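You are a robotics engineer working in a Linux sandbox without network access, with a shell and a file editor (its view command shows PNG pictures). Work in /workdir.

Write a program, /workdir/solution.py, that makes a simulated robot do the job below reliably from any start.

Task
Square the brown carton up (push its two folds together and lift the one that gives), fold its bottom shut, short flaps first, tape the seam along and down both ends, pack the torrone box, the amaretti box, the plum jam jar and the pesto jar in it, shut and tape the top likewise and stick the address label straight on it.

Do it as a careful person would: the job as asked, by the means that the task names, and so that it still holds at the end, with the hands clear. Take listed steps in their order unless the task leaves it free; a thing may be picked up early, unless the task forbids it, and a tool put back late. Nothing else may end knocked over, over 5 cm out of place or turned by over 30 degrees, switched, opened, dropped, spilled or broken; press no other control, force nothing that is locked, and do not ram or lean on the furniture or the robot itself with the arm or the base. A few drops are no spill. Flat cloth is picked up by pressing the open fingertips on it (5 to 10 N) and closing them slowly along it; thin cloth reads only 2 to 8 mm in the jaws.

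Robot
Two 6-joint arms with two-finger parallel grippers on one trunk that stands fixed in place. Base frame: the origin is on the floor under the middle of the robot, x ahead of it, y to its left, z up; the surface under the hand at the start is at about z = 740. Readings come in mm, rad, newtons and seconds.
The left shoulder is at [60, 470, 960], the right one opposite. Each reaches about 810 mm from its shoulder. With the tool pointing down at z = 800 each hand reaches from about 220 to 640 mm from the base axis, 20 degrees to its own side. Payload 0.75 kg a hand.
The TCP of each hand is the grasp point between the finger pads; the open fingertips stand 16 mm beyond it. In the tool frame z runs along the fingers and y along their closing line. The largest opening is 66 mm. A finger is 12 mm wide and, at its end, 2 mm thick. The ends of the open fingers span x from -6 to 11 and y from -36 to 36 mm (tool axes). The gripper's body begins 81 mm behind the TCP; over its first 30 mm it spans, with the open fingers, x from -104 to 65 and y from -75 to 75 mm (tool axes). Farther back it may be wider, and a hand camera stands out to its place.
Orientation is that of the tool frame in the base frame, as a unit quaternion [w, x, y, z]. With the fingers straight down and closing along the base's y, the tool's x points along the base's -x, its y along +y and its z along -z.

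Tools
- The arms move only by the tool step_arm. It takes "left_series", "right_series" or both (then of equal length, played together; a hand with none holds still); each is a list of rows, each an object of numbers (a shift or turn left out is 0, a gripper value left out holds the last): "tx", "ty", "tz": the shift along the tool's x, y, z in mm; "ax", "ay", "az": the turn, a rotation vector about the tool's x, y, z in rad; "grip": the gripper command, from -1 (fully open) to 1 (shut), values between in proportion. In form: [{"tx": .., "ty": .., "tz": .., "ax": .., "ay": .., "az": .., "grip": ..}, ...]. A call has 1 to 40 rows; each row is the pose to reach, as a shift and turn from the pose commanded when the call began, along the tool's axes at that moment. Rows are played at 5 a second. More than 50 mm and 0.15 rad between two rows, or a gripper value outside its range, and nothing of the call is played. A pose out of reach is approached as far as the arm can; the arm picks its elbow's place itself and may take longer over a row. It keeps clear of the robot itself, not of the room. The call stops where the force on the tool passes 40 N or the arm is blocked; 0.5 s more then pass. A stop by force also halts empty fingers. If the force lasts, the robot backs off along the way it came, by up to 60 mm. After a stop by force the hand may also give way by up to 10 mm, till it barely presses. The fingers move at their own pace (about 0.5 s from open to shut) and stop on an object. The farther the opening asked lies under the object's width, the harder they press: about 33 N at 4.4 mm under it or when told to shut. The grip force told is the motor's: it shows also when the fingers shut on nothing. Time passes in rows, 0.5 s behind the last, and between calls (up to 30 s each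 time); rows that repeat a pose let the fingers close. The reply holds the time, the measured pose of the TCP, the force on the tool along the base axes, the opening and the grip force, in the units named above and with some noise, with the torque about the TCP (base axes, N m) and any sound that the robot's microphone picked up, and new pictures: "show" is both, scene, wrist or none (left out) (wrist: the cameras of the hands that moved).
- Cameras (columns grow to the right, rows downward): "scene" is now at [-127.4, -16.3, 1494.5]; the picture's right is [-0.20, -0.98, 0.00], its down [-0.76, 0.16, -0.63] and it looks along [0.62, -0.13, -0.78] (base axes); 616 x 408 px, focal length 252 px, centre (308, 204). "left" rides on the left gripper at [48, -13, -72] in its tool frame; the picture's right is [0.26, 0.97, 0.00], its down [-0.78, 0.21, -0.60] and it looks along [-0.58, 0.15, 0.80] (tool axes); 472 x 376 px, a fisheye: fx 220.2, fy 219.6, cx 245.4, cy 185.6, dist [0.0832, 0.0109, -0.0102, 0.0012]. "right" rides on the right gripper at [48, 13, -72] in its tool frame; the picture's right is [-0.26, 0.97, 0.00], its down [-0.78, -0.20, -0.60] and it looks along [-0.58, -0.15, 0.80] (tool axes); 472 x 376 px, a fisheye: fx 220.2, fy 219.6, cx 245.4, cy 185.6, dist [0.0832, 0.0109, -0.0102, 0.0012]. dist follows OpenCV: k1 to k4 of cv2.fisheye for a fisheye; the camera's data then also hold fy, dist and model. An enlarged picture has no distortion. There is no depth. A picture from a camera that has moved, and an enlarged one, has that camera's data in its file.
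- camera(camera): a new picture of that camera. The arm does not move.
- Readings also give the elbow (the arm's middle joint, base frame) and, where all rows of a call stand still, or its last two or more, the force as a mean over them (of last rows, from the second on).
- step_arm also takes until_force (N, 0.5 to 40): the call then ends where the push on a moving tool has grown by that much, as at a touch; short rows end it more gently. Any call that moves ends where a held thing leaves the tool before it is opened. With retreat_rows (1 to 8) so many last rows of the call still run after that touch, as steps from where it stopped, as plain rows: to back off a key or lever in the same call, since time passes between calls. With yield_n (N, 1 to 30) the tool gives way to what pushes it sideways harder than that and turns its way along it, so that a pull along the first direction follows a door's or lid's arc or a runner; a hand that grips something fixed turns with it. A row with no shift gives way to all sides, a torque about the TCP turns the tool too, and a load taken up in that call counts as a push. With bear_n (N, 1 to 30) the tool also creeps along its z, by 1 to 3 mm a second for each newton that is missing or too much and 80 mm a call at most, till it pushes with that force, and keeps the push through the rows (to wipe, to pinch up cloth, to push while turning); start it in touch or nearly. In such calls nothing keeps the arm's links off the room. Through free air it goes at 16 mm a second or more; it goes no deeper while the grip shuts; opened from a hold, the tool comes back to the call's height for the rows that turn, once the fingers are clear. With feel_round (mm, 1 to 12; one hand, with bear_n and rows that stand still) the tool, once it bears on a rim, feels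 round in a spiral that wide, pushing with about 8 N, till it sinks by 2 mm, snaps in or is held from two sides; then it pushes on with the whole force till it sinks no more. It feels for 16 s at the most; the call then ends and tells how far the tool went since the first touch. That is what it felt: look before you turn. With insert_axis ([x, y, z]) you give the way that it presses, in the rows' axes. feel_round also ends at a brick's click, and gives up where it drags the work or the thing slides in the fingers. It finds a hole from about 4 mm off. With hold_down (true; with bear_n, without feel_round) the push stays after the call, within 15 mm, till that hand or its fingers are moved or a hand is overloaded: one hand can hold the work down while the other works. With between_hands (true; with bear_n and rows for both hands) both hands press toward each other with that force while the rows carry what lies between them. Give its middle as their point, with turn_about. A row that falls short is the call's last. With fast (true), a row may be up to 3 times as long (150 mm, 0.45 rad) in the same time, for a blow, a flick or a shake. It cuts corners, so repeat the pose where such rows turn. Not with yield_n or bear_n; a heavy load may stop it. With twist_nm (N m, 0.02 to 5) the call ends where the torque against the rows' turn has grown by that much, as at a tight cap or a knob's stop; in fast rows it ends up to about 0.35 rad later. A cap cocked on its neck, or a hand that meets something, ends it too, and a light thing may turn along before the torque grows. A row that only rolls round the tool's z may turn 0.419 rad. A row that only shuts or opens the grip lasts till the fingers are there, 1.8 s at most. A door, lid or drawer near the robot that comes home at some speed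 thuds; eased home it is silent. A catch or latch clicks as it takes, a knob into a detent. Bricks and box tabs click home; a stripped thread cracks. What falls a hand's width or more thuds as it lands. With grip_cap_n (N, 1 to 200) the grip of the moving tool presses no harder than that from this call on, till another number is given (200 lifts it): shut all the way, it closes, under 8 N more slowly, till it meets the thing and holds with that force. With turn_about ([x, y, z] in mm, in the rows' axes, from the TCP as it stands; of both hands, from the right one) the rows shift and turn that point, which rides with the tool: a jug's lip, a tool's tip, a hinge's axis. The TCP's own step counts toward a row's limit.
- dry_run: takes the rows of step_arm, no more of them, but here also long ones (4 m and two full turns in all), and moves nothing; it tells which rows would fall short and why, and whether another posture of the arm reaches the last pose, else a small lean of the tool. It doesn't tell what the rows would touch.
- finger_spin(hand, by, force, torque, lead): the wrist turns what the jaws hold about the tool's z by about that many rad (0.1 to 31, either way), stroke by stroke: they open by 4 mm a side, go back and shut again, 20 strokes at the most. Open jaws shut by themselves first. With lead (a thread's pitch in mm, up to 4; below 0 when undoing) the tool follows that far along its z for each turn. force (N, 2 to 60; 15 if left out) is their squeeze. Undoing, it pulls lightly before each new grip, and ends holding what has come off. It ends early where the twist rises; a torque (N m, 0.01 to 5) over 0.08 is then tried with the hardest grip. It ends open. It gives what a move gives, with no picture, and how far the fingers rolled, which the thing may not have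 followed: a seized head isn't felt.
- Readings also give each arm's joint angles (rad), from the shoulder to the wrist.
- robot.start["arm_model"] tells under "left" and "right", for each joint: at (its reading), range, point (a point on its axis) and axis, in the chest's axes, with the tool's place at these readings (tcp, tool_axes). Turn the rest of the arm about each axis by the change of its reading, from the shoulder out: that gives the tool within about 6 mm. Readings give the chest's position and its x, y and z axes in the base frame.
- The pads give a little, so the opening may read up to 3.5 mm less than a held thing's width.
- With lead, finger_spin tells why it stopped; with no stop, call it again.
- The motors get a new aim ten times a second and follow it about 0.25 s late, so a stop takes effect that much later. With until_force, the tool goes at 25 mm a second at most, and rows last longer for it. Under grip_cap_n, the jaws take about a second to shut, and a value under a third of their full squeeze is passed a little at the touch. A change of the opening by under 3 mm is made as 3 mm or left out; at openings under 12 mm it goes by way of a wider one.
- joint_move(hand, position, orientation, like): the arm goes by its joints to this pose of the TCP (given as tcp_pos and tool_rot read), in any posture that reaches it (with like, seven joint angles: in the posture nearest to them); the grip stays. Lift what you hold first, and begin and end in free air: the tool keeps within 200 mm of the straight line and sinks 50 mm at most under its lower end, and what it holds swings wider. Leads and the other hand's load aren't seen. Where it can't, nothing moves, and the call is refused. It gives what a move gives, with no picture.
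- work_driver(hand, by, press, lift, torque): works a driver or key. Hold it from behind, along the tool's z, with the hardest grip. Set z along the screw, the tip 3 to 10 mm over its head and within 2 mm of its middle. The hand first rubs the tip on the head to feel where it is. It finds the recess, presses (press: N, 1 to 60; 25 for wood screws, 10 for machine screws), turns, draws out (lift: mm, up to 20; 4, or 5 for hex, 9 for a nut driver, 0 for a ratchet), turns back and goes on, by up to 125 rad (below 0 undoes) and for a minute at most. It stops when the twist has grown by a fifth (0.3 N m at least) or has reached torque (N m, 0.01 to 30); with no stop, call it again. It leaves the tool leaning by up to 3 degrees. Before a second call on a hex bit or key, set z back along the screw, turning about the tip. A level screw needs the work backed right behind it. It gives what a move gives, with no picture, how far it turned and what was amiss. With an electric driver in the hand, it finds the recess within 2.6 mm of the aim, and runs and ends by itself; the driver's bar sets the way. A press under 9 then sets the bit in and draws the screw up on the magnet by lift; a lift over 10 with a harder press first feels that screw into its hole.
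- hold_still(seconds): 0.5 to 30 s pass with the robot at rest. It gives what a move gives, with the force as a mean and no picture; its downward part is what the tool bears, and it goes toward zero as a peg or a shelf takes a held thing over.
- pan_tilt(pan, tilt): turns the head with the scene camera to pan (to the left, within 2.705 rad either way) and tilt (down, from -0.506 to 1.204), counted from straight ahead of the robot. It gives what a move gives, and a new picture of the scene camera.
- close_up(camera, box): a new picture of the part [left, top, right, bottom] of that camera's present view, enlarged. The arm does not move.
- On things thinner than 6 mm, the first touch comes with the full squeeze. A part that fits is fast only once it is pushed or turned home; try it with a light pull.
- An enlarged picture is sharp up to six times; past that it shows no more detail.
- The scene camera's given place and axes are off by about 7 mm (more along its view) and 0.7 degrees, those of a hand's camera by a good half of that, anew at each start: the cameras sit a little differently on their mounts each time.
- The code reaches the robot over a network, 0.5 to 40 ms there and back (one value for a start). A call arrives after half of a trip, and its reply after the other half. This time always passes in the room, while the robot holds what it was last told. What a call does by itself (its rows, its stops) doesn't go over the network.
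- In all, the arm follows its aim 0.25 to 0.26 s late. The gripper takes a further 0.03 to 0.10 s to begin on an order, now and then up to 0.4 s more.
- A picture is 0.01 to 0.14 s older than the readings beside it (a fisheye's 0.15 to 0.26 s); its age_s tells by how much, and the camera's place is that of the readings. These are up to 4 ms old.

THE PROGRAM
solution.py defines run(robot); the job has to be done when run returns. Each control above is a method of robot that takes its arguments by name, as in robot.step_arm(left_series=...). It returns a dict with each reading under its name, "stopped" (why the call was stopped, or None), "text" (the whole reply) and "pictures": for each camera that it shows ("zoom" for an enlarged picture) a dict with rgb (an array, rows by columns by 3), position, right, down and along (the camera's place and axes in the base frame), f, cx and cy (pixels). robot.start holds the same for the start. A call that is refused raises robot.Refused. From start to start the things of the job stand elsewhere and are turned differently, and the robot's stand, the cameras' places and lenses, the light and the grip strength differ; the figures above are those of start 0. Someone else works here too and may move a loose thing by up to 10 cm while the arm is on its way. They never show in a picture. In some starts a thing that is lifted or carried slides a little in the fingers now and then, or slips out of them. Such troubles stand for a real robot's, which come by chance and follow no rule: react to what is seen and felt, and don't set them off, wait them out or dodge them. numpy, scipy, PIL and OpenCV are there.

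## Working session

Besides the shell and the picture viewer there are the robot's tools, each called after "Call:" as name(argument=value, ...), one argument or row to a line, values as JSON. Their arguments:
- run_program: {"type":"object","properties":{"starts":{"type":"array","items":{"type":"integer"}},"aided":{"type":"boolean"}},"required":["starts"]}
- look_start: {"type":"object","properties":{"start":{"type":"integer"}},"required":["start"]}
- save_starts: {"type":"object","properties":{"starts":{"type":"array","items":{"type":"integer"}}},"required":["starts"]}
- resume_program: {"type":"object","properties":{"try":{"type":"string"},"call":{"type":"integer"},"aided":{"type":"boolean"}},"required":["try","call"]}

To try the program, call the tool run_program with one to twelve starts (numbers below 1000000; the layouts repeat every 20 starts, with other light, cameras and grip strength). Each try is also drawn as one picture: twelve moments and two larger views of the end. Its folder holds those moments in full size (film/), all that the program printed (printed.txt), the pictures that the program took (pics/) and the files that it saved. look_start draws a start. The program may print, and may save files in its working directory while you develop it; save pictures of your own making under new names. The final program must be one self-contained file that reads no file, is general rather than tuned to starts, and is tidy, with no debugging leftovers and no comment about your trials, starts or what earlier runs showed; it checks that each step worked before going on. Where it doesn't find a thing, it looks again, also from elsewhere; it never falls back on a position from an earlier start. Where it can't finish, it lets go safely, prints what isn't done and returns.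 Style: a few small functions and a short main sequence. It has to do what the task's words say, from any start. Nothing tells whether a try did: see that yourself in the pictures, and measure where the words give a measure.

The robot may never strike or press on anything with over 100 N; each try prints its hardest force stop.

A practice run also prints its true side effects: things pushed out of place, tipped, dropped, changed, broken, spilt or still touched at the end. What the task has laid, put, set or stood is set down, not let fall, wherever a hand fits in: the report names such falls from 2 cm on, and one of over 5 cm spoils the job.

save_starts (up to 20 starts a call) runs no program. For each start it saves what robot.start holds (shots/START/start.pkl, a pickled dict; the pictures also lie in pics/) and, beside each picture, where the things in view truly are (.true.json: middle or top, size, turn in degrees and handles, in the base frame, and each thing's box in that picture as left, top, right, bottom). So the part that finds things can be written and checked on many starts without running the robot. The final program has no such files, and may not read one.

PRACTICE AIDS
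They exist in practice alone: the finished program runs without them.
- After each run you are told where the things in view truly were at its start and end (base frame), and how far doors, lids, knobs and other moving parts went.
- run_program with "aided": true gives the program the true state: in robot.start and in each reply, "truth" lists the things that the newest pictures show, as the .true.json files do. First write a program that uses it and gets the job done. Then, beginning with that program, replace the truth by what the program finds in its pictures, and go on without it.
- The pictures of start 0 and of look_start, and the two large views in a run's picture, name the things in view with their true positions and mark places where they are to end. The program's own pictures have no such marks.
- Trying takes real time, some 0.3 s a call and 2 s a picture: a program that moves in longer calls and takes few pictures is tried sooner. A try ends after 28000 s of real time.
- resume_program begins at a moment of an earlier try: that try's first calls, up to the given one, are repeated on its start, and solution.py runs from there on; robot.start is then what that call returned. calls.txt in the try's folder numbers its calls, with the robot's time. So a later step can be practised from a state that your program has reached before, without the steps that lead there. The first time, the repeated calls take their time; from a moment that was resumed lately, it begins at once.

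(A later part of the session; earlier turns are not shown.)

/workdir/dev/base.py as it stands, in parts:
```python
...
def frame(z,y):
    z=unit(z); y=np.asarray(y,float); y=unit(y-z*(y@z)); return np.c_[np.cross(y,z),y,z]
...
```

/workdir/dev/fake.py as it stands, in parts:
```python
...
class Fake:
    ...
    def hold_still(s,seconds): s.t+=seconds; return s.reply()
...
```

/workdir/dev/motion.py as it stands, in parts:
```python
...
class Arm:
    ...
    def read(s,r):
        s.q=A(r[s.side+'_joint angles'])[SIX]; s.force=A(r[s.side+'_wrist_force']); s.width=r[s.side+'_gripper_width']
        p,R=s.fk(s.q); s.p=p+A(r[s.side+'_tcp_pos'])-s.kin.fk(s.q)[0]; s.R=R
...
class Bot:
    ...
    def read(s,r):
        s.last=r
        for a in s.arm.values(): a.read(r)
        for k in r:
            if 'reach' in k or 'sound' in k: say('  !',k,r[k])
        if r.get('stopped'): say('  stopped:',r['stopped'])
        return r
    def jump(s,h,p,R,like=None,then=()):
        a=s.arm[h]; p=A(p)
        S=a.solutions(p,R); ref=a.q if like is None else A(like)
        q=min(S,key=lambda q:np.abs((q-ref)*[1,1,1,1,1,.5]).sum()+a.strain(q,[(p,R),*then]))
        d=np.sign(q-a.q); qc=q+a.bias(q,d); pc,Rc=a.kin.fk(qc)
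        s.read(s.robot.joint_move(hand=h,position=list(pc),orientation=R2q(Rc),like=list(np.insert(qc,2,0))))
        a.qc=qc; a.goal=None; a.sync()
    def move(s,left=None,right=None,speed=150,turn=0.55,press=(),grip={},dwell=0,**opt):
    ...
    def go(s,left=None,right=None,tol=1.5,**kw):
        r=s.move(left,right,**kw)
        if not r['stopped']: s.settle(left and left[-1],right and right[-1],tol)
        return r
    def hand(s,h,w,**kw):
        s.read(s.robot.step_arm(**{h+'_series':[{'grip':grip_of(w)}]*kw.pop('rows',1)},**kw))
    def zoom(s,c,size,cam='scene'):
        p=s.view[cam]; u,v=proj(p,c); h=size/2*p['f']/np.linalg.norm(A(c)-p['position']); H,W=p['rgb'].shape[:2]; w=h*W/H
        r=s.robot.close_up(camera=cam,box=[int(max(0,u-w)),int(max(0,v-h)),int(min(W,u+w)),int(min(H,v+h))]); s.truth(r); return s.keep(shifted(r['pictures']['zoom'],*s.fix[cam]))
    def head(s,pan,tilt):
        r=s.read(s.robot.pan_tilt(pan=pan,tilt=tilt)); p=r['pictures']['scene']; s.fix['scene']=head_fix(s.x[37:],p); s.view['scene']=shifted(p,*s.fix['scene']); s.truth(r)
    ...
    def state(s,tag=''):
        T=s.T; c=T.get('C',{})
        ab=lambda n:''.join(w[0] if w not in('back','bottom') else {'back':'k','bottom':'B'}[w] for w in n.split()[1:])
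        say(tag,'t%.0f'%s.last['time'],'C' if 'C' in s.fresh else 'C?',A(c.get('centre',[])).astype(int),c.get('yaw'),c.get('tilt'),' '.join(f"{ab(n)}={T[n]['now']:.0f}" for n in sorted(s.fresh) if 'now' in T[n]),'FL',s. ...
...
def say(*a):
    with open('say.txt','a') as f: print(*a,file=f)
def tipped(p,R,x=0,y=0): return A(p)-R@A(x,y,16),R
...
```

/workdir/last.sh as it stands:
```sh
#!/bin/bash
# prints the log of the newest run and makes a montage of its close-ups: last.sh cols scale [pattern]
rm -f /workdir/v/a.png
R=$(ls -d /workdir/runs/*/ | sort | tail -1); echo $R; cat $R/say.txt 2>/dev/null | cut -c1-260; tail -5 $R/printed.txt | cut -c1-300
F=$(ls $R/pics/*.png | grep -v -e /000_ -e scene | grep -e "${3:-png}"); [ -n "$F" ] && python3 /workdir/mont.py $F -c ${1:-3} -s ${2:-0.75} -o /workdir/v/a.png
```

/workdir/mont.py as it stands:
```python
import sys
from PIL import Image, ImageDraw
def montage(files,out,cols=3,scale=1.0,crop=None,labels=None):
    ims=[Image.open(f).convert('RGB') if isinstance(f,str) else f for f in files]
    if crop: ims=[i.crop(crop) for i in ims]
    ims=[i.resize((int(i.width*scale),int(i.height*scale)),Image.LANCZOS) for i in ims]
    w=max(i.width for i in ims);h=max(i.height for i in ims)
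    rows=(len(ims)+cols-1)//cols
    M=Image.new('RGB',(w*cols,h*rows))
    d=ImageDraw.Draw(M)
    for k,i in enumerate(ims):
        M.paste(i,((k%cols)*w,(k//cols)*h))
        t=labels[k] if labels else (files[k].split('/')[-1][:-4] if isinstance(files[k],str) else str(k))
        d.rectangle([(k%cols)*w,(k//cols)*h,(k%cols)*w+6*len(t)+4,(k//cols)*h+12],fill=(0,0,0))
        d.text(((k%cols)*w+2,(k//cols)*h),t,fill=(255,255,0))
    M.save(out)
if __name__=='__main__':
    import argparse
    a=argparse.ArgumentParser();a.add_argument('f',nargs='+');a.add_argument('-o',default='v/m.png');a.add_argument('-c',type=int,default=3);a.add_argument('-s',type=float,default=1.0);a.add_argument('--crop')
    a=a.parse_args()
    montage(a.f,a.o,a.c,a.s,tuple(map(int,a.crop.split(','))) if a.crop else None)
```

```bash
cd /workdir; ./last.sh 3 0.7 zoom
```

```text
/workdir/runs/036_start14/
[ 1.  0. -0.] [ 1. -0.  0.]
ready t171 C [359 -25 742] -90.0 0 kBf=0 ktf=0 kw=103 fBf=0 lBf=0 ltf=0 lw=77 rBf=-0 rtf=-0 rw=77 FL [-4.  2.  4.] FR [-4. -1.  4.]
     tips [358.8 102.2 849.9] [ 359.  -196.4  849.6]
[ 0.5  0.8  2.1 -1.1 -1.5 -1.3] [ 0.2  0.7  2.2 -1.4 -1.5 -1.4]
squeezed t173 C [369 -48 742] -91.0 0 kBf=0 ktf=0 kw=90 fBf=0 lBf=0 ltf=0 lw=90 rBf=-0 rtf=-0 rw=90 FL [-7. 18.  8.] FR [ -5. -14.   6.]
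     tips [370.7  72.4 850.4] [ 368.7 -168.   850.5]
turned t178 C [290 -46 917] -90.0 90 kBf=0 ktf=0 kw=92 lBf=0 ltf=0 lw=88 rBf=-0 rtf=-0 rw=88 FL [-6. 12.  3.] FR [ -6. -11.   2.]
     tips [397.5  73.5 917.6] [ 396.  -169.   917.9]
[ 0.5  0.6  2.  -1.1 -1.3  0.5] [ 0.3  0.5  2.1 -1.3 -1.4  0.4]
down t180 C [290 -46 876] -90.0 90 kBf=0 ktf=0 kw=92 lBf=0 ltf=0 lw=88 rBf=-0 rtf=-0 rw=88 FL [-5. 12.  7.] FR [ -4. -12.   3.]
     tips [398.7  73.  878.8] [ 396.4 -169.4  875.1]
free t182 C [287 -46 876] -90.0 90 kBf=0 ktf=0 kw=91 lBf=0 ltf=0 lw=89 rBf=-0 rtf=-0 rw=89 FL [ 5. -2. -6.] FR [ 4.  2. -6.]
     tips [385.3 120.4 879.9] [ 387.  -216.6  879.8]
```

View /workdir/v/a.png

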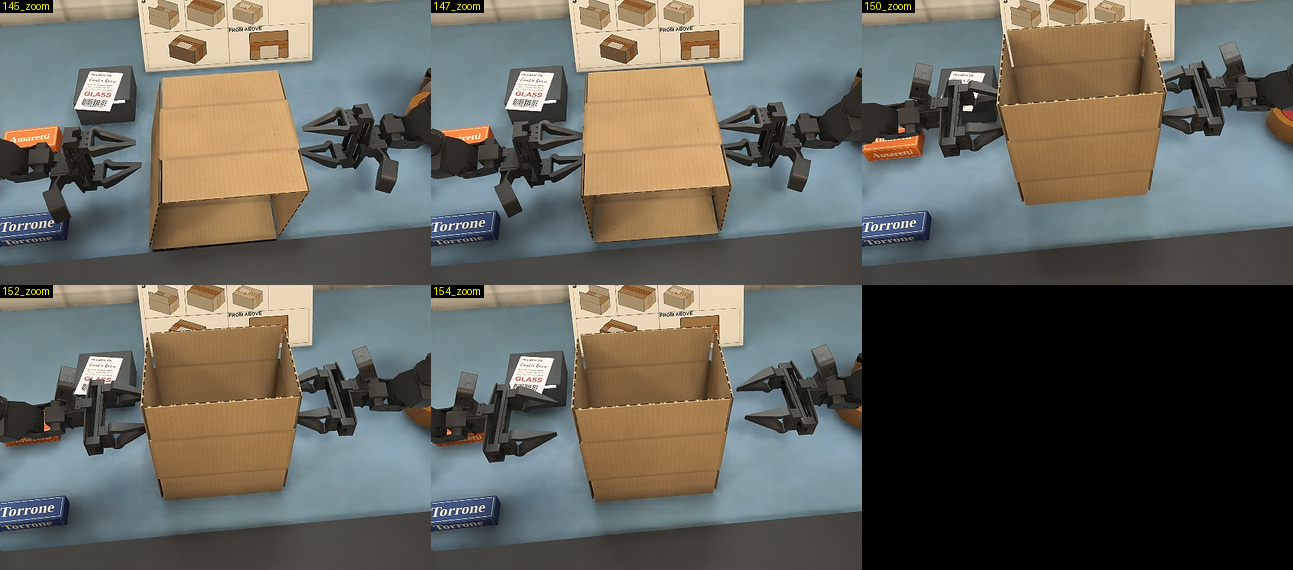

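```bash
cd /workdir; tail -2 runs/036_start14/calls.txt
cat > solution.py <<'EOF'
import sys; sys.path.insert(0,'/workdir/dev')
from motion import *
def run(robot):
    b=Bot(Log(robot)); b.head(-0.1,0.85)
    look=lambda t:(b.zoom((360,-40,900),450),b.state(t),say('     tips',b.L.p+b.L.R@A(3,0,16),b.R.p+b.R.R@A(3,0,16)))
    both=('left','right'); c=A(369,-48,928)
    T={1:Rx(-35)@frame([0,0,-1],[1,0,0]),-1:Rx(35)@frame([0,0,-1],[-1,0,0])}
    def on(s,a,r=55,off=0):
        a=np.radians(a); n=A(0,s*np.cos(a),np.sin(a)); f=A(0,-s*np.sin(a),np.cos(a))
        return tipped(c+[0,s*115,0]+f*r+n*(3.5+off+5*abs(n@T[s][:,0])),T[s],3)
    b.move([(b.L.p+[0,30,60],b.L.R)],[(b.R.p+[0,-30,60],b.R.R)])
    for h,s in zip(both,(1,-1)): b.jump(h,*on(s,0,off=60),then=[on(s,a) for a in (0,60,140)]); b.hand(h,56)
    b.go([on(1,0,off=10)],[on(-1,0,off=10)]); look('ready'); say(b.L.q,b.R.q)
    def sweep(As,**k): b.move([on(1,a,**k) for a in As],[on(-1,a,**k) for a in As],speed=60)
    sweep((0,15,30,45)); look(45)
    sweep((60,75,90)); look(90)
    sweep((75,60,45,30,15)); look('back')
    sweep((30,45,60,75,90,105,120,135)); look(135)
    sweep((120,105,90,75,60)); look('back')
EOF
python3 dev/fake.py 036_start14 122;  cat /tmp/fake_start14/say.txt | grep '^\['
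```

```text
122 181.9 s step_arm
123 181.9 s close_up
fake ok 21 calls 23 s
[ 0.7  0.2  1.7 -2.6 -1.   2. ] [ 0.5  0.   1.9 -2.5 -1.   1.8]
```

Call:
resume_program(
  try="036_start14",
  call=122,
  aided=true,
)

```text
start 14: the program ran to its end; ended at 207 s after 21 calls; force stops 0; side effects: gift carton left bottom is still touched; gift carton right bottom is still touched; picture: runs/037_start14/film.png
truly, at the start (base frame, mm): brown carton middle [395.0, -20.0, 742.0], turned -90.0 degrees; torrone box middle [360.0, 195.0, 755.0], turned -89.0 degrees; brown carton inside top [345.0, -20.0, 823.0], turned -90.0 degrees; amaretti box middle [443.0, 190.0, 758.0], turned -89.0 degrees; plum jam jar middle [271.0, 140.0, 770.0], turned -75.0 degrees; pesto jar middle [370.0, 320.0, 770.0], turned 120.0 degrees; address label middle [555.0, 190.0, 815.0], turned -90.0 degrees; brown carton left bottom flap middle [303.0, 15.0, 748.0], turned to 0.0 degrees (shut 90.0, open 0.0); brown carton front bottom flap middle [299.0, -20.0, 742.0], turned to 0.0 degrees (shut 90.0, open 0.0); brown carton back bottom flap middle [299.0, -180.0, 751.0], turned to 0.0 degrees (shut 90.0, open 0.0); brown carton left wall middle [395.0, 15.0, 748.0], turned to 2.0 degrees (shut 90.0, open 0.0); brown carton back wall middle [395.0, -180.0, 751.0], turned to 178.0 degrees (shut 90.0, open 0.0); brown carton left top flap middle [487.0, 15.0, 748.0], turned to 0.0 degrees (shut 90.0, open 0.0); brown carton front top flap middle [491.0, -20.0, 742.0], turned to 0.0 degrees (shut 90.0, open 0.0); label feeder middle [581.0, 190.0, 777.0], turned -90.0 degrees; brown carton back top flap middle [491.0, -180.0, 751.0], turned to 0.0 degrees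 (shut 90.0, open 0.0)
truly, at the end (base frame, mm): brown carton middle [297.0, -48.0, 876.0], turned -88.0 degrees; torrone box middle [280.0, 309.0, 755.0], turned -89.0 degrees; brown carton inside top [379.0, -44.0, 925.0], turned -88.0 degrees; amaretti box middle [477.0, 341.0, 758.0], turned -88.0 degrees; plum jam jar middle [258.0, 401.0, 770.0], turned -77.0 degrees; pesto jar middle [371.0, 419.0, 770.0], turned 120.0 degrees; address label middle [563.0, 197.0, 815.0], turned -101.0 degrees; brown carton left bottom flap middle [374.0, 29.0, 923.0], turned to 95.6 degrees (shut 90.0, open 0.0); brown carton right bottom flap middle [384.0, -123.0, 923.0], turned to 95.8 degrees (shut 90.0, open 0.0); brown carton left wall middle [374.0, 70.0, 876.0], turned to 87.6 degrees (shut 90.0, open 0.0); brown carton right wall middle [384.0, -164.0, 876.0], turned to 87.6 degrees (shut 90.0, open 0.0); brown carton front bottom flap middle [290.0, -48.0, 972.0], turned to -10.8 degrees (shut 90.0, open 0.0); brown carton back bottom flap middle [452.0, -47.0, 970.0], turned to 13.2 degrees (shut 90.0, open 0.0); brown carton back wall middle [461.0, -47.0, 875.0], turned to 92.4 degrees (shut 90.0, open 0.0); brown carton left top flap middle [373.0, 69.0, 783.0], turned to 0.5 degrees (shut 90.0, open 0.0); brown carton right top flap middle [383.0, -164.0, 783.0], turned to -0.5 degrees (shut 90.0, open 0.0)
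truly, parts that move: brown carton left bottom flap turns from 90 (shut) to 0 (open) degrees: 0 at the start, 0 to 96.6 on the way, 95.6 at the end; brown carton front bottom flap turns from 90 (shut) to 0 (open) degrees: 0 at the start, -10.8 to 0.3 on the way, -10.8 at the end; brown carton back bottom flap turns from 90 (shut) to 0 (open) degrees: 0 at the start, -0.9 to 13.2 on the way, 13.2 at the end; brown carton left wall turns from 90 (shut) to 0 (open) degrees: 2 at the start, 2 to 89.8 on the way, 87.6 at the end; brown carton back wall turns from 90 (shut) to 0 (open) degrees: 178 at the start, 90.2 to 178 on the way, 92.4 at the end; brown carton left top flap turns from 90 (shut) to 0 (open) degrees: 0 at the start, 0 to 0.5 on the way, 0.5 at the end; brown carton front top flap turns from 90 (shut) to 0 (open) degrees: 0 at the start, 0 to 0 on the way, 0 at the end; brown carton back top flap turns from 90 (shut) to 0 (open) degrees: 0 at the start, 0 to 0.2 on the way, 0.2 at the end
```

```bash
cd /workdir; ./last.sh 3 0.7 zoom
```

```text
/workdir/runs/037_start14/
ready t194 C [286 -45 876] -90.0 90 kBf=0 kw=91 fBf=0 lBf=0 ltf=0 lw=89 rBf=-0 rtf=-0 rw=89 FL [ 6. -6.  1.] FR [-5. -2. -2.]
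     tips [370.2  84.6 984.4] [ 369.1 -179.7  982.4]
[ 0.7  0.2  1.6 -2.6 -1.   2. ] [ 0.5  0.   1.9 -2.5 -1.   1.8]
45 t196 C [286 -47 876] -89.0 90 kBf=0 kw=92 fBf=0 lBf=41 ltf=0 lw=88 rBf=40 rtf=-0 rw=88 FL [-5. 11.  0.] FR [-5. -9.  0.]
     tips [378.5  41.7 969.4] [ 376.8 -134.4  971. ]
90 t198 C [280 -48 876] -88.0 90 kBf=-1 kw=92 fBf=-1 lBf=87 ltf=0 lw=88 rBf=86 rtf=-0 rw=88 FL [2. 2. 7.] FR [ 2. -2.  7.]
     tips [368.5   8.4 938.4] [ 368.7 -102.3  939.5]
back t200 C [274 -48 876] -88.0 90 kBf=-1 kw=93 fBf=-1 lBf=43 ltf=0 lw=87 rBf=42 rtf=-0 rw=87 FL [ 6. -6.  1.] FR [5. 4. 0.]
     tips [358.4  52.7 978.7] [ 360.7 -147.5  981.4]
135 t204 C [291 -48 876] -88.0 90 kBf=7 kw=92 fBf=-1 lBf=97 ltf=0 lw=88 rBf=98 rtf=-0 rw=88 FL [  7. -10.  22.] FR [ 2.  3. 28.]
     tips [381.6  10.7 930.4] [ 382.2 -107.2  929.2]
back t207 C [297 -48 876] -88.0 91 kBf=13 kw=92 fBf=-11 lBf=96 ltf=0 lw=88 rBf=96 rtf=-0 rw=88 FL [ 1. -2. -1.] FR [-0.  2. -1.]
     tips [355.8  24.5 931.3] [ 354.5 -120.5  931.5]
```

View /workdir/v/a.png

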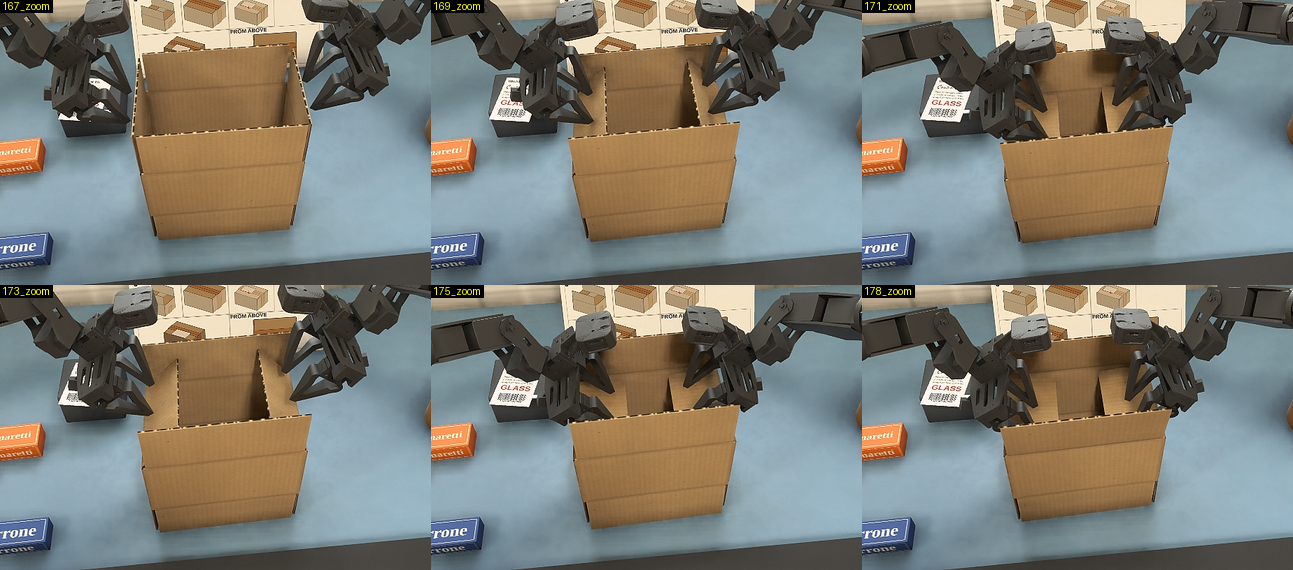

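```bash
cd /workdir; tail -22 runs/037_start14/calls.txt | tr '\n' ';'
cat > solution.py <<'EOF'
import sys; sys.path.insert(0,'/workdir/dev')
from motion import *
def run(robot):
    b=Bot(Log(robot)); b.head(-0.1,0.85)
    look=lambda t:(b.zoom((360,-40,900),450),b.state(t),say('     tips',b.L.p+b.L.R@A(3,0,16),b.R.p+b.R.R@A(3,0,16)))
    both=('left','right'); c=A(362,-48,928)
    T={1:Rx(-35)@frame([0,0,-1],[1,0,0]),-1:Rx(35)@frame([0,0,-1],[-1,0,0])}
    def on(s,a,r=55,off=0):
        a=np.radians(a); n=A(0,s*np.cos(a),np.sin(a)); f=A(0,-s*np.sin(a),np.cos(a))
        return tipped(c+[0,s*115,0]+f*r+n*(3.5+off+5*abs(n@T[s][:,0])),T[s],3)
    def sweep(As,**k): b.move([on(1,a,**k) for a in As],[on(-1,a,**k) for a in As],speed=60,press=both)
    sweep((95,104)); look(104); b.read(robot.hold_still(seconds=20))
    sweep((90,75,60,45,30,15)); sweep((15,),off=60); look('back')
    c=A(b.T['C right wall']['centre'])/2+A(b.T['C left wall']['centre'])/2+[0,0,55.6]; say(c)
    U={1:frame([.25,-.6,-.75],[0,1,0]),-1:frame([0,.7,-.7],[0,1,0])}
    U={1:frame([.2,-.8,-.55],[0,0,1]),-1:frame([-.2,.8,-.55],[0,0,1])}
    def lo(s,a,r=62,off=0):
        a=np.radians(a); n=A(-s*np.cos(a),0,np.sin(a)); f=A(s*np.sin(a),0,np.cos(a))
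        return tipped(c+[-s*80,s*40,0]+f*r+n*(3.5+off+5),U[s],3)
    for h,s in zip(both,(1,-1)): b.hand(h,0); b.jump(h,lo(s,0,off=25)[0]+[0,s*60,70],U[s],then=[lo(s,a) for a in (0,45,90)])
    b.go([lo(1,0,off=25)],[lo(-1,0,off=25)]); look('ready'); say(b.L.q,b.R.q)
    for a in (10,20,35,50):
        b.move([lo(1,a)],[lo(-1,a)],speed=30,press=both); look(a)
EOF
python3 dev/fake.py 037_start14 135;  cat /tmp/fake_start14/say.txt | grep '^\['
```

```text
122 182.5 s step_arm;123 183.5 s pan_tilt;124 184.6 s step_arm;125 186.9 s joint_move;126 187.8 s step_arm;127 189.7 s joint_move;128 190.6 s step_arm;129 191.5 s step_arm;130 192.3 s step_arm;131 193.0 s step_arm;132 193.7 s step_arm;133 193.8 s close_up;134 195.7 s step_arm;135 195.7 s close_up;136 197.7 s step_arm;137 197.7 s close_up;138 200.1 s step_arm;139 200.1 s close_up;140 203.8 s step_arm;141 203.9 s close_up;142 206.6 s step_arm;143 206.7 s close_up;Traceback (most recent call last):
  File "/workdir/dev/fake.py", line 40, in <module>
    F=Fake(start,n,list(T.values())); runpy.run_path('/workdir/solution.py')['run'](F); print('fake ok',F.n,'calls %.0f s'%F.t)
  File "/workdir/dev/fake.py", line 8, in __init__
    s.arm={h:Arm(h,start,m,np.zeros(17)) for h in m if h in('left','right')}; s.n=0; s.pics=pickle.load(open(f'/workdir/shots/{int(n)%20}/start.pkl','rb'))['pictures']
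             ~~~^^^^^^^^^^^^^^^^^^^^^^^^
  File "/workdir/dev/motion.py", line 11, in __init__
    s.read(start); s.dirn=np.zeros(6); s.qc=s.q+s.bias(s.q,s.dirn); s.grip=-1.0 if s.width>60 else (1.0 if abs(start[side+'_finger_force'])>1.5 else grip_of(s.width))
    ~~~~~~^^^^^^^
  File "/workdir/dev/motion.py", line 13, in read
    s.q=A(r[s.side+'_joint angles'])[SIX]; s.force=A(r[s.side+'_wrist_force']); s.width=r[s.side+'_gripper_width']
          ~^^^^^^^^^^^^^^^^^^^^^^^^
KeyError: 'left_joint angles'
cat: /tmp/fake_start14/say.txt: No such file or directory
```

```bash
cd /workdir; sed -i "s/c=A(b.T\['C right wall'\]\['centre'\])\/2+A(b.T\['C left wall'\]\['centre'\])\/2+\[0,0,55.6\]/c=A(b.T['C right wall']['centre'])\/2+A(b.T['C left wall']['centre'])\/2+[0,0,55.6]/" solution.py; python3 dev/fake.py 037_start14 136 2>&1 | tail -2;  cat /tmp/fake_start14/say.txt | grep '^\['
```

```text
fake ok 24 calls 40 s
[356.  -49.5 931.6]
[ 1.2  0.   2.  -2.2 -0.2  0.5] [ 0.4  0.6  1.2  1.   1.3 -0.1]
```

Call:
resume_program(
  try="037_start14",
  call=136,
  aided=true,
)

```text
start 14: the program ran to its end; ended at 241 s after 22 calls; force stops 0; side effects: gift carton back bottom is still touched; gift carton front bottom is still touched; picture: runs/038_start14/film.png
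truly, at the start (base frame, mm): brown carton middle [395.0, -20.0, 742.0], turned -90.0 degrees; torrone box middle [360.0, 195.0, 755.0], turned -89.0 degrees; brown carton inside top [345.0, -20.0, 823.0], turned -90.0 degrees; amaretti box middle [443.0, 190.0, 758.0], turned -89.0 degrees; plum jam jar middle [271.0, 140.0, 770.0], turned -75.0 degrees; pesto jar middle [370.0, 320.0, 770.0], turned 120.0 degrees; address label middle [555.0, 190.0, 815.0], turned -90.0 degrees; brown carton left bottom flap middle [303.0, 15.0, 748.0], turned to 0.0 degrees (shut 90.0, open 0.0); brown carton front bottom flap middle [299.0, -20.0, 742.0], turned to 0.0 degrees (shut 90.0, open 0.0); brown carton back bottom flap middle [299.0, -180.0, 751.0], turned to 0.0 degrees (shut 90.0, open 0.0); brown carton left wall middle [395.0, 15.0, 748.0], turned to 2.0 degrees (shut 90.0, open 0.0); brown carton back wall middle [395.0, -180.0, 751.0], turned to 178.0 degrees (shut 90.0, open 0.0); brown carton left top flap middle [487.0, 15.0, 748.0], turned to 0.0 degrees (shut 90.0, open 0.0); brown carton front top flap middle [491.0, -20.0, 742.0], turned to 0.0 degrees (shut 90.0, open 0.0); label feeder middle [581.0, 190.0, 777.0], turned -90.0 degrees; brown carton back top flap middle [491.0, -180.0, 751.0], turned to 0.0 degrees (shut 90.0, open 0.0)
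truly, at the end (base frame, mm): brown carton middle [287.0, -17.0, 876.0], turned -119.0 degrees; torrone box middle [280.0, 309.0, 755.0], turned -89.0 degrees; brown carton inside top [359.0, -56.0, 926.0], turned -119.0 degrees; amaretti box middle [477.0, 341.0, 758.0], turned -88.0 degrees; plum jam jar middle [258.0, 401.0, 770.0], turned -77.0 degrees; pesto jar middle [371.0, 419.0, 770.0], turned 120.0 degrees; address label middle [563.0, 197.0, 815.0], turned -101.0 degrees; brown carton front bottom flap middle [289.0, -18.0, 973.0], turned to 3.6 degrees (shut 90.0, open 0.0); brown carton back bottom flap middle [427.0, -95.0, 973.0], turned to 5.0 degrees (shut 90.0, open 0.0); brown carton back wall middle [430.0, -97.0, 876.0], turned to 90.6 degrees (shut 90.0, open 0.0); brown carton right bottom flap middle [320.0, -127.0, 944.0], turned to 66.5 degrees (shut 90.0, open 0.0); brown carton left bottom flap middle [398.0, 16.0, 951.0], turned to 55.2 degrees (shut 90.0, open 0.0); brown carton right wall middle [302.0, -159.0, 876.0], turned to 89.4 degrees (shut 90.0, open 0.0); brown carton left wall middle [415.0, 45.0, 876.0], turned to 89.4 degrees (shut 90.0, open 0.0); brown carton front top flap middle [287.0, -17.0, 780.0], turned to 0.0 degrees (shut 90.0, open 0.0); brown carton back top flap middle [429.0, -97.0, 780.0], turned to 0.9 degrees (shut 90.0, open 0.0)
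truly, parts that move: brown carton left bottom flap turns from 90 (shut) to 0 (open) degrees: 0 at the start, 0 to 93.5 on the way, 55.2 at the end; brown carton front bottom flap turns from 90 (shut) to 0 (open) degrees: 0 at the start, -0.9 to 3.6 on the way, 3.6 at the end; brown carton back bottom flap turns from 90 (shut) to 0 (open) degrees: 0 at the start, -0.9 to 5 on the way, 5 at the end; brown carton left wall turns from 90 (shut) to 0 (open) degrees: 2 at the start, 2 to 89.4 on the way, 89.4 at the end; brown carton back wall turns from 90 (shut) to 0 (open) degrees: 178 at the start, 90.6 to 178 on the way, 90.6 at the end; brown carton left top flap turns from 90 (shut) to 0 (open) degrees: 0 at the start, 0 to 0 on the way, 0 at the end; brown carton front top flap turns from 90 (shut) to 0 (open) degrees: 0 at the start, 0 to 2.2 on the way, 0 at the end; brown carton back top flap turns from 90 (shut) to 0 (open) degrees: 0 at the start, -0.7 to 0.9 on the way, 0.9 at the end
```

```bash
cd /workdir; ./last.sh 4 0.55 zoom
```

```text
/workdir/runs/038_start14/
104 t200 C [275 -49 876] -89.0 90 kBf=1 kw=92 fBf=-1 lBf=94 ltf=0 lw=88 rBf=108 rtf=-0 rw=88 FL [ 4.  2. 18.] FR [1. 2. 5.]
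     tips [363.    6.9 932. ] [ 353.7 -102.4  915. ]
back t225 C [274 -49 876] -88.0 90 kBf=1 kw=92 fBf=-1 lBf=55 ltf=0 lw=88 rBf=77 rtf=-0 rw=88 FL [ 6. -6.  0.] FR [6. 5. 0.]
     tips [352.3 111.2 985.1] [ 355.4 -207.5  990.2]
[356.  -49.  931.6]
ready t236 C [274 -49 876] -88.0 90 kBf=1 ktf=-1 kw=92 fBf=-1 ftf=2 lBf=55 lw=88 rBf=77 rw=88 FL [-3.  5.  1.] FR [1. 1. 2.]
     tips [242.5  -9.3 993.9] [470.4 -89.  992.5]
[ 1.2  0.   2.  -2.2 -0.2  0.5] [ 0.4  0.6  1.2  1.   1.3 -0.1]
10 t238 C [275 -33 876] -102.0 90 kBf=1 ktf=-0 kw=92 fBf=1 ftf=1 lBf=55 lw=88 rBf=66 rw=88 FL [-4.  5. -0.] FR [10.  4.  0.]
     tips [272.8 -11.4 993.1] [436.9 -91.5 995.1]
20 t239 C [281 -22 876] -112.0 90 kBf=4 ktf=-0 kw=91 fBf=3 ftf=1 lBf=55 lw=89 rBf=66 rw=89 FL [-7.  6.  2.] FR [11.  2. -0.]
     tips [279.8 -12.4 991.2] [431.2 -94.4 993.9]
35 t240 C [283 -17 876] -117.0 90 kBf=5 ktf=-0 kw=91 fBf=4 ftf=1 lBf=55 lw=89 rBf=66 rw=89 FL [-13.   9.   2.] FR [15. -1.  1.]
     tips [277.1 -18.5 983.3] [ 425.9 -102.3  989.2]
50 t242 C [287 -17 876] -119.0 90 kBf=5 ktf=1 kw=91 fBf=4 ftf=0 lBf=55 lw=89 rBf=66 rw=89 FL [-17.  14.   3.] FR [19. -3.  1.]
     tips [278.  -22.7 974.5] [ 424.8 -112.1  981.4]
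```

View /workdir/v/a.png

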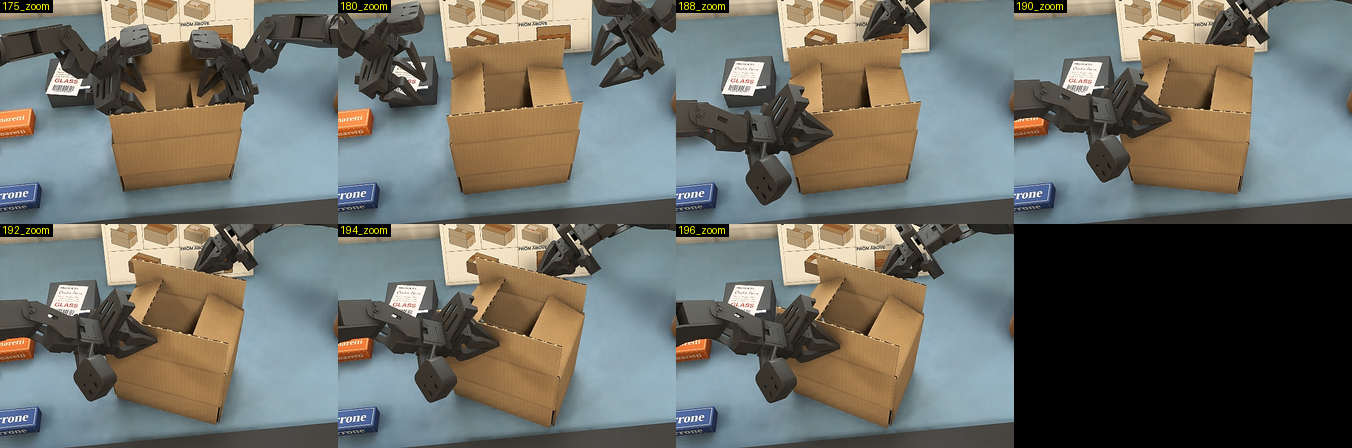

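```bash
cd /workdir; cat runs/020_start14/solution.py; cat runs/024_start14/solution.py
cat > solution.py <<'EOF'
import sys; sys.path.insert(0,'/workdir/dev')
from motion import *
def run(robot):
    b=Bot(Log(robot)); b.head(-0.1,0.85)
    look=lambda t:(b.zoom((360,-40,900),450),b.state(t),say('     tips',b.L.p+b.L.R@A(3,0,16),b.R.p+b.R.R@A(3,0,16)))
    both=('left','right'); c=A(369,-48,928)
    def on(s,a,r=47,off=0):
        R=Rx(-s*np.interp(a,(90,135),(47,34)))@frame([0,0,-1],[s,0,0])
        a=np.radians(a); n=A(0,s*np.cos(a),np.sin(a)); f=A(0,-s*np.sin(a),np.cos(a))
        return tipped(c+[0,s*116.7,0]+f*r+n*(1.75+off+5*abs(n@R[:,0])),R,3)
    b.move([(b.L.p+[0,30,60],b.L.R)],[(b.R.p+[0,-30,60],b.R.R)])
    for h,s in zip(both,(1,-1)): b.jump(h,*on(s,0,off=60),then=[on(s,a) for a in (0,60,140)]); b.hand(h,56)
    b.go([on(1,0,off=10)],[on(-1,0,off=10)]); say(b.L.q,b.R.q)
    def sweep(As,**k): b.move([on(1,a,**k) for a in As],[on(-1,a,**k) for a in As],speed=60,press=both)
    sweep((0,15,30,45,60,75,90,105,120,135,140)); look(140)
    sweep((135,120,105,90,75,60)); sweep((45,),off=70); look('back')
    c=A(b.T['C right wall']['centre'])/2+A(b.T['C left wall']['centre'])/2+[0,0,55.6]; say(c)
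    U={s:Rz(30)@Rx(-s*47)@frame([0,0,-1],[-s,0,0]) for s in (1,-1)}
    def lo(s,a,r=58,off=0):
        a=np.radians(a); n=A(-s*np.cos(a),0,np.sin(a)); f=A(s*np.sin(a),0,np.cos(a))
        return tipped(c+[-s*81.7,0,0]+f*r+n*(1.75+off+3),U[s],3)
    for h,s in zip(both,(1,-1)): b.hand(h,0); b.jump(h,lo(s,0,off=25)[0]+[0,s*100,70],U[s],then=[lo(s,a) for a in (0,45,90)])
    b.go([lo(1,0,off=25)],[lo(-1,0,off=25)]); look('ready'); say(b.L.q,b.R.q)
    def sweep(As,**k): b.move([lo(1,a,**k) for a in As],[lo(-1,a,**k) for a in As],speed=60,press=both)
    sweep((0,15,30,45)); look(45)
    sweep((60,75,90,100)); look(100)
    sweep((90,75,60,45,30)); b.move([(b.L.p+[0,120,50],b.L.R)],[(b.R.p+[0,-120,50],b.R.R)]); look('free')
EOF
python3 dev/fake.py 036_start14 122 2>&1 | tail -2;  cat /tmp/fake_start14/say.txt | grep '^\['
```

```text
import sys; sys.path.insert(0,'/workdir/dev')
from motion import *
def run(robot):
    b=Bot(Log(robot)); Q=Rz(10); o=A(419,-396,769)+Q@A(142,-51,0)
    b.jump('left',(280,480,1080),DOWN); b.head(-0.4,0.85)
    p,R=gun_tool(o,Q,0); R=Rz(-7)@R
    say([q.round(2).tolist() for q in b.R.solutions(p,R)],[q.round(2).tolist() for q in b.R.solutions(p,Rz(14)@R)])
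    b.jump('right',p+[0,0,120],R); b.hand('right',45)
    def look(t,c=None):
        b.read(b.robot.hold_still(seconds=1)); b.zoom(b.R.p-[0,0,60] if c is None else c,480); b.cam('right'); g=b.T.get('red tape gun')
        say(t,[g[k] for k in ('centre','yaw','tilt','handles')] if g else '-','tcp',b.R.p,'F',b.R.force,b.last['right_wrist_torque'],b.R.width,b.R.q.round(2).tolist())
    b.go(right=[(p+[0,0,40],R)]); b.go(right=[(p,R)],speed=60)
    b.hand('right',0,rows=5); look('shut')
    b.move(right=[(p+Q@A(182*(1-np.cos(t)),0,182*np.sin(t)),R) for t in np.radians([10,20,30,40,50])],speed=60); look('50')
    b.move(right=[(b.R.p+[-20,0,110],R)],speed=60); look('up')
    p=b.R.p
    b.move(right=[(p+[-40,60,0],Rz(70)@R),(p+[-60,140,0],Rz(140)@R)]); look('yawed')
import sys; sys.path.insert(0,'/workdir/dev')
from motion import *
def run(robot):
    b=Bot(Log(robot)); b.head(-0.4,0.85); a=b.R
    o,Q=gun_truth(b.T['red tape gun'],a.R[:,1]); og,Qg=a.R.T@(o-a.p),a.R.T@Q; a.load=(0.3,og+Qg@A(-120,45,0)); a.sync()
    tool=lambda o,Q:(A(o)-Q@Qg.T@og,Q@Qg.T)
    def look(t,c=None,size=170):
        b.read(b.robot.hold_still(seconds=.5)); o=a.p+a.R@og; b.cam('left'); b.zoom(o+[10,0,10],size,'left'); g=b.T.get('red tape gun')
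        say(t,'true',gun_truth(g,a.R[:,1])[0] if g else '-','o',o,'roll %.1f'%np.degrees((a.R@Qg)[2,2]),'F',a.force,b.last['right_wrist_torque'])
    p,R=a.p,a.R; d=A(-1,0,0)
    b.move(right=[(p+[0,0,20],Rz(-60)@R),tool((395,-150,830),upright(d,20))])
    b.aim('left',(480,200,950),(385,15,760))
    G=lambda x,z,l,y=15:tool((x,y,z),upright(d,l))
    for x,l,dz in ((390,20,6),(390,42,14)):
        b.go(right=[G(x,785,l)]); b.go(right=[G(x,768,l)],speed=30)
        b.move(right=[G(x,762-dz,l)],speed=20,press=('right',),dwell=8); look(('press',l))
        b.move(right=[G(x-25,762-dz,l)],speed=15,press=('right',)); look('25')
        b.move(right=[G(x-60,762-dz,l)],speed=15,press=('right',))
        b.move(right=[G(x-70,795,l)],speed=30); look('lifted')
            ^^^^^^^^^^^^^^^^^^^^^^^^^^^^^^^^^^^^^^^^^^^^^^^^^^^^^^^^^^^^^^^^^^^^^^^^^^^^^^
RuntimeError: unreachable left [ 304.1   60.7 1034.1] 18.6 [1.04, -0.04, 1.93, 0.0, 0.42, -3.07]
[ 0.7  0.2  1.8 -2.2 -0.8  1.7] [ 0.4  0.   2.  -2.2 -0.9  1.4]
[369.  -48.  931.6]
[ 1.3  0.2  1.7 -0.4  0.4 -2.6] [0.5 1.1 0.2 0.8 1.8 1.7]
```

```bash
cd /workdir; sed -i 's/U={s:Rz(30)@/U={s:Rz(8)@/; s/def lo(s,a,r=58/def lo(s,a,r=62/' solution.py; python3 dev/fake.py 036_start14 122 2>&1 | tail -2;  cat /tmp/fake_start14/say.txt | grep '^\['
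```

```text
fake ok 31 calls 35 s
[ 0.7  0.2  1.8 -2.2 -0.8  1.7] [ 0.4  0.   2.  -2.2 -0.9  1.4]
[369.  -48.  931.6]
[ 1.1  0.2  1.7 -2.6 -0.5 -0.7] [ 0.5  0.6  1.1 -2.3 -1.2 -1.4]
```

Call:
resume_program(
  try="036_start14",
  call=122,
  aided=true,
)

```text
start 14: the program ran to its end; ended at 220 s after 31 calls; force stops 2, the hardest at 40 N; side effects: none; picture: runs/039_start14/film.png
truly, at the start (base frame, mm): brown carton middle [395.0, -20.0, 742.0], turned -90.0 degrees; torrone box middle [360.0, 195.0, 755.0], turned -89.0 degrees; brown carton inside top [345.0, -20.0, 823.0], turned -90.0 degrees; amaretti box middle [443.0, 190.0, 758.0], turned -89.0 degrees; plum jam jar middle [271.0, 140.0, 770.0], turned -75.0 degrees; pesto jar middle [370.0, 320.0, 770.0], turned 120.0 degrees; address label middle [555.0, 190.0, 815.0], turned -90.0 degrees; brown carton left bottom flap middle [303.0, 15.0, 748.0], turned to 0.0 degrees (shut 90.0, open 0.0); brown carton front bottom flap middle [299.0, -20.0, 742.0], turned to 0.0 degrees (shut 90.0, open 0.0); brown carton back bottom flap middle [299.0, -180.0, 751.0], turned to 0.0 degrees (shut 90.0, open 0.0); brown carton left wall middle [395.0, 15.0, 748.0], turned to 2.0 degrees (shut 90.0, open 0.0); brown carton back wall middle [395.0, -180.0, 751.0], turned to 178.0 degrees (shut 90.0, open 0.0); brown carton left top flap middle [487.0, 15.0, 748.0], turned to 0.0 degrees (shut 90.0, open 0.0); brown carton front top flap middle [491.0, -20.0, 742.0], turned to 0.0 degrees (shut 90.0, open 0.0); label feeder middle [581.0, 190.0, 777.0], turned -90.0 degrees; brown carton back top flap middle [491.0, -180.0, 751.0], turned to 0.0 degrees (shut 90.0, open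 0.0)
truly, at the end (base frame, mm): brown carton middle [295.0, -41.0, 876.0], turned -110.0 degrees; torrone box middle [280.0, 309.0, 755.0], turned -89.0 degrees; brown carton inside top [372.0, -70.0, 926.0], turned -110.0 degrees; amaretti box middle [477.0, 341.0, 758.0], turned -88.0 degrees; plum jam jar middle [258.0, 401.0, 770.0], turned -77.0 degrees; pesto jar middle [371.0, 419.0, 770.0], turned 120.0 degrees; address label middle [563.0, 197.0, 815.0], turned -101.0 degrees; brown carton front bottom flap middle [296.0, -42.0, 973.0], turned to 1.3 degrees (shut 90.0, open 0.0); brown carton back bottom flap middle [446.0, -103.0, 973.0], turned to 1.4 degrees (shut 90.0, open 0.0); brown carton left bottom flap middle [397.0, 3.0, 944.0], turned to 67.2 degrees (shut 90.0, open 0.0); brown carton right bottom flap middle [345.0, -147.0, 943.0], turned to 68.8 degrees (shut 90.0, open 0.0); brown carton left wall middle [411.0, 37.0, 876.0], turned to 87.9 degrees (shut 90.0, open 0.0); brown carton back wall middle [446.0, -103.0, 876.0], turned to 92.1 degrees (shut 90.0, open 0.0); brown carton right wall middle [330.0, -182.0, 876.0], turned to 87.9 degrees (shut 90.0, open 0.0); brown carton front top flap middle [296.0, -42.0, 780.0], turned to 1.2 degrees (shut 90.0, open 0.0); brown carton left top flap middle [411.0, 37.0, 784.0], turned to 0.0 degrees (shut 90.0, open 0.0)
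truly, parts that move: brown carton left bottom flap turns from 90 (shut) to 0 (open) degrees: 0 at the start, 0 to 130.7 on the way, 67.2 at the end; brown carton front bottom flap turns from 90 (shut) to 0 (open) degrees: 0 at the start, 0 to 6.9 on the way, 1.3 at the end; brown carton back bottom flap turns from 90 (shut) to 0 (open) degrees: 0 at the start, 0 to 6.7 on the way, 1.4 at the end; brown carton left wall turns from 90 (shut) to 0 (open) degrees: 2 at the start, 2 to 89.9 on the way, 87.9 at the end; brown carton back wall turns from 90 (shut) to 0 (open) degrees: 178 at the start, 90 to 178 on the way, 92.1 at the end; brown carton left top flap turns from 90 (shut) to 0 (open) degrees: 0 at the start, 0 to 0 on the way, 0 at the end; brown carton front top flap turns from 90 (shut) to 0 (open) degrees: 0 at the start, 0 to 3.2 on the way, 1.2 at the end; brown carton back top flap turns from 90 (shut) to 0 (open) degrees: 0 at the start, -0.3 to 1 on the way, 1 at the end
```

```bash
cd /workdir; ./last.sh 3 0.7 zoom
```

```text
/workdir/runs/039_start14/
[ 0.7  0.2  1.8 -2.2 -0.8  1.7] [ 0.4  0.1  2.  -2.2 -0.9  1.5]
140 t196 C [284 -48 876] -89.0 90 kBf=0 kw=92 fBf=0 lBf=131 ltf=0 lw=88 rBf=134 rtf=-0 rw=88 FL [ 0. -4.  5.] FR [1. 4. 4.]
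     tips [368.3  29.1 904.2] [ 368.9 -124.6  900.5]
back t200 C [284 -48 876] -89.0 90 kBf=0 kw=92 fBf=0 lBf=67 ltf=0 lw=88 rBf=69 rtf=-0 rw=88 FL [ 6. -5.  1.] FR [-1. -0. -4.]
     tips [ 369.2   87.8 1011.5] [ 367.8 -182.  1011.7]
[365.5 -48.5 931.6]
ready t212 C [284 -48 876] -89.0 90 kBf=0 ktf=-0 kw=92 fBf=0 ftf=1 lBf=67 lw=88 rBf=69 rw=88 FL [ 4. -8. -1.] FR [-8. -5. -2.]
     tips [253.  -48.9 992.9] [478.4 -48.6 994. ]
[ 1.1  0.2  1.7 -2.6 -0.5 -0.7] [ 0.5  0.6  1.1 -2.3 -1.2 -1.4]
45 t214 C [290 -47 876] -102.0 90 kBf=7 ktf=-0 kw=90 fBf=7 ftf=3 lBf=68 lw=90 rBf=69 rw=90 FL [-19.  17.   7.] FR [24. -1. 10.]
     tips [285.8 -61.9 988.7] [452.3 -80.2 997.3]
  stopped: stopped in row 6 (right hand): the force on the tool passed its limit at 40 N (the readings are from after the stop); the commanded pose is now the measured one
100 t216 C [295 -50 876] -105.0 90 kBf=4 ktf=1 kw=90 fBf=6 ftf=2 lBf=67 lw=90 rBf=69 rw=90 FL [ 0. -3.  0.] FR [ 4. -1. -1.]
     tips [284.4 -75.5 982.9] [462.1 -89.8 998.7]
  stopped: stopped in row 10 (left hand): the force on the tool passed its limit at 40 N (the readings are from after the stop); the commanded pose is now the measured one
free t220 C [295 -41 876] -110.0 90 kBf=1 kw=92 fBf=1 ftf=1 lBf=67 ltf=0 lw=88 rBf=69 rw=88 FL [ 4. -3. -1.] FR [ 8.  2. -0.]
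     tips [ 282.2   46.1 1026.2] [ 459.1 -209.8 1034.3]
```

View /workdir/v/a.png

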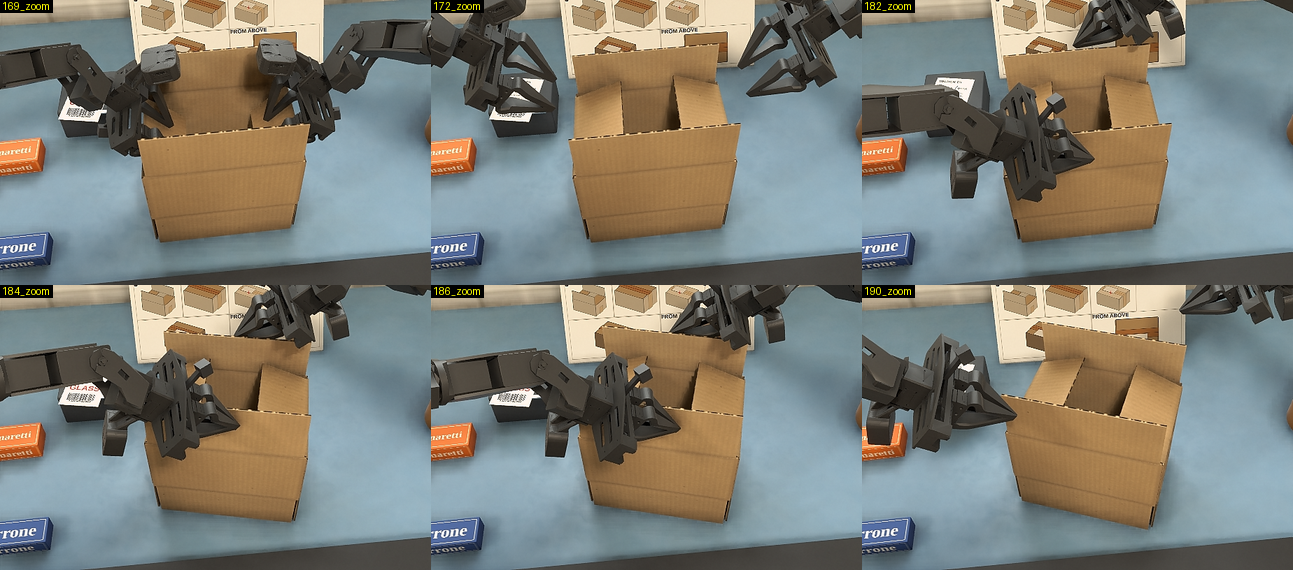

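```bash
cd /workdir; sed -n 124,136p runs/039_start14/calls.txt | tr '\n' ';'
cat > solution.py <<'EOF'
import sys; sys.path.insert(0,'/workdir/dev')
from motion import *
def run(robot):
    b=Bot(Log(robot)); b.head(-0.1,0.85)
    look=lambda t:(b.zoom((360,-40,900),450),b.state(t))
    both=('left','right'); c=A(367,-48,928)
    def on(s,a,r=47,off=0):
        R=Rx(-s*np.interp(a,(90,135),(47,34)))@frame([0,0,-1],[s,0,0])
        a=np.radians(a); n=A(0,s*np.cos(a),np.sin(a)); f=A(0,-s*np.sin(a),np.cos(a))
        return tipped(c+[0,s*116.7,0]+f*r+n*(1.75+off+5*abs(n@R[:,0])),R,3)
    def sweep(As,**k): b.move([on(1,a,**k) for a in As],[on(-1,a,**k) for a in As],speed=100,press=both)
    for wait,top in ((0,140),(0,140),(10,140),(30,140),(0,160)):
        sweep((60,75,90,105,120,135,top)); look(top)
        if wait: b.read(robot.hold_still(seconds=wait))
        sweep((135,120,105,90,75,60,50)); look(('back',wait))
EOF
python3 dev/fake.py 039_start14 134 2>&1 | tail -2
```

```text
124 184.6 s step_arm;125 186.5 s joint_move;126 187.4 s step_arm;127 188.9 s joint_move;128 189.9 s step_arm;129 190.8 s step_arm;130 191.7 s step_arm;131 192.4 s step_arm;132 193.1 s step_arm;133 196.5 s step_arm;134 196.5 s close_up;135 198.2 s step_arm;136 200.2 s step_arm;          ~^^^^^^^^^^^^^^^^^^^^^^^^
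KeyError: 'left_joint angles'
```

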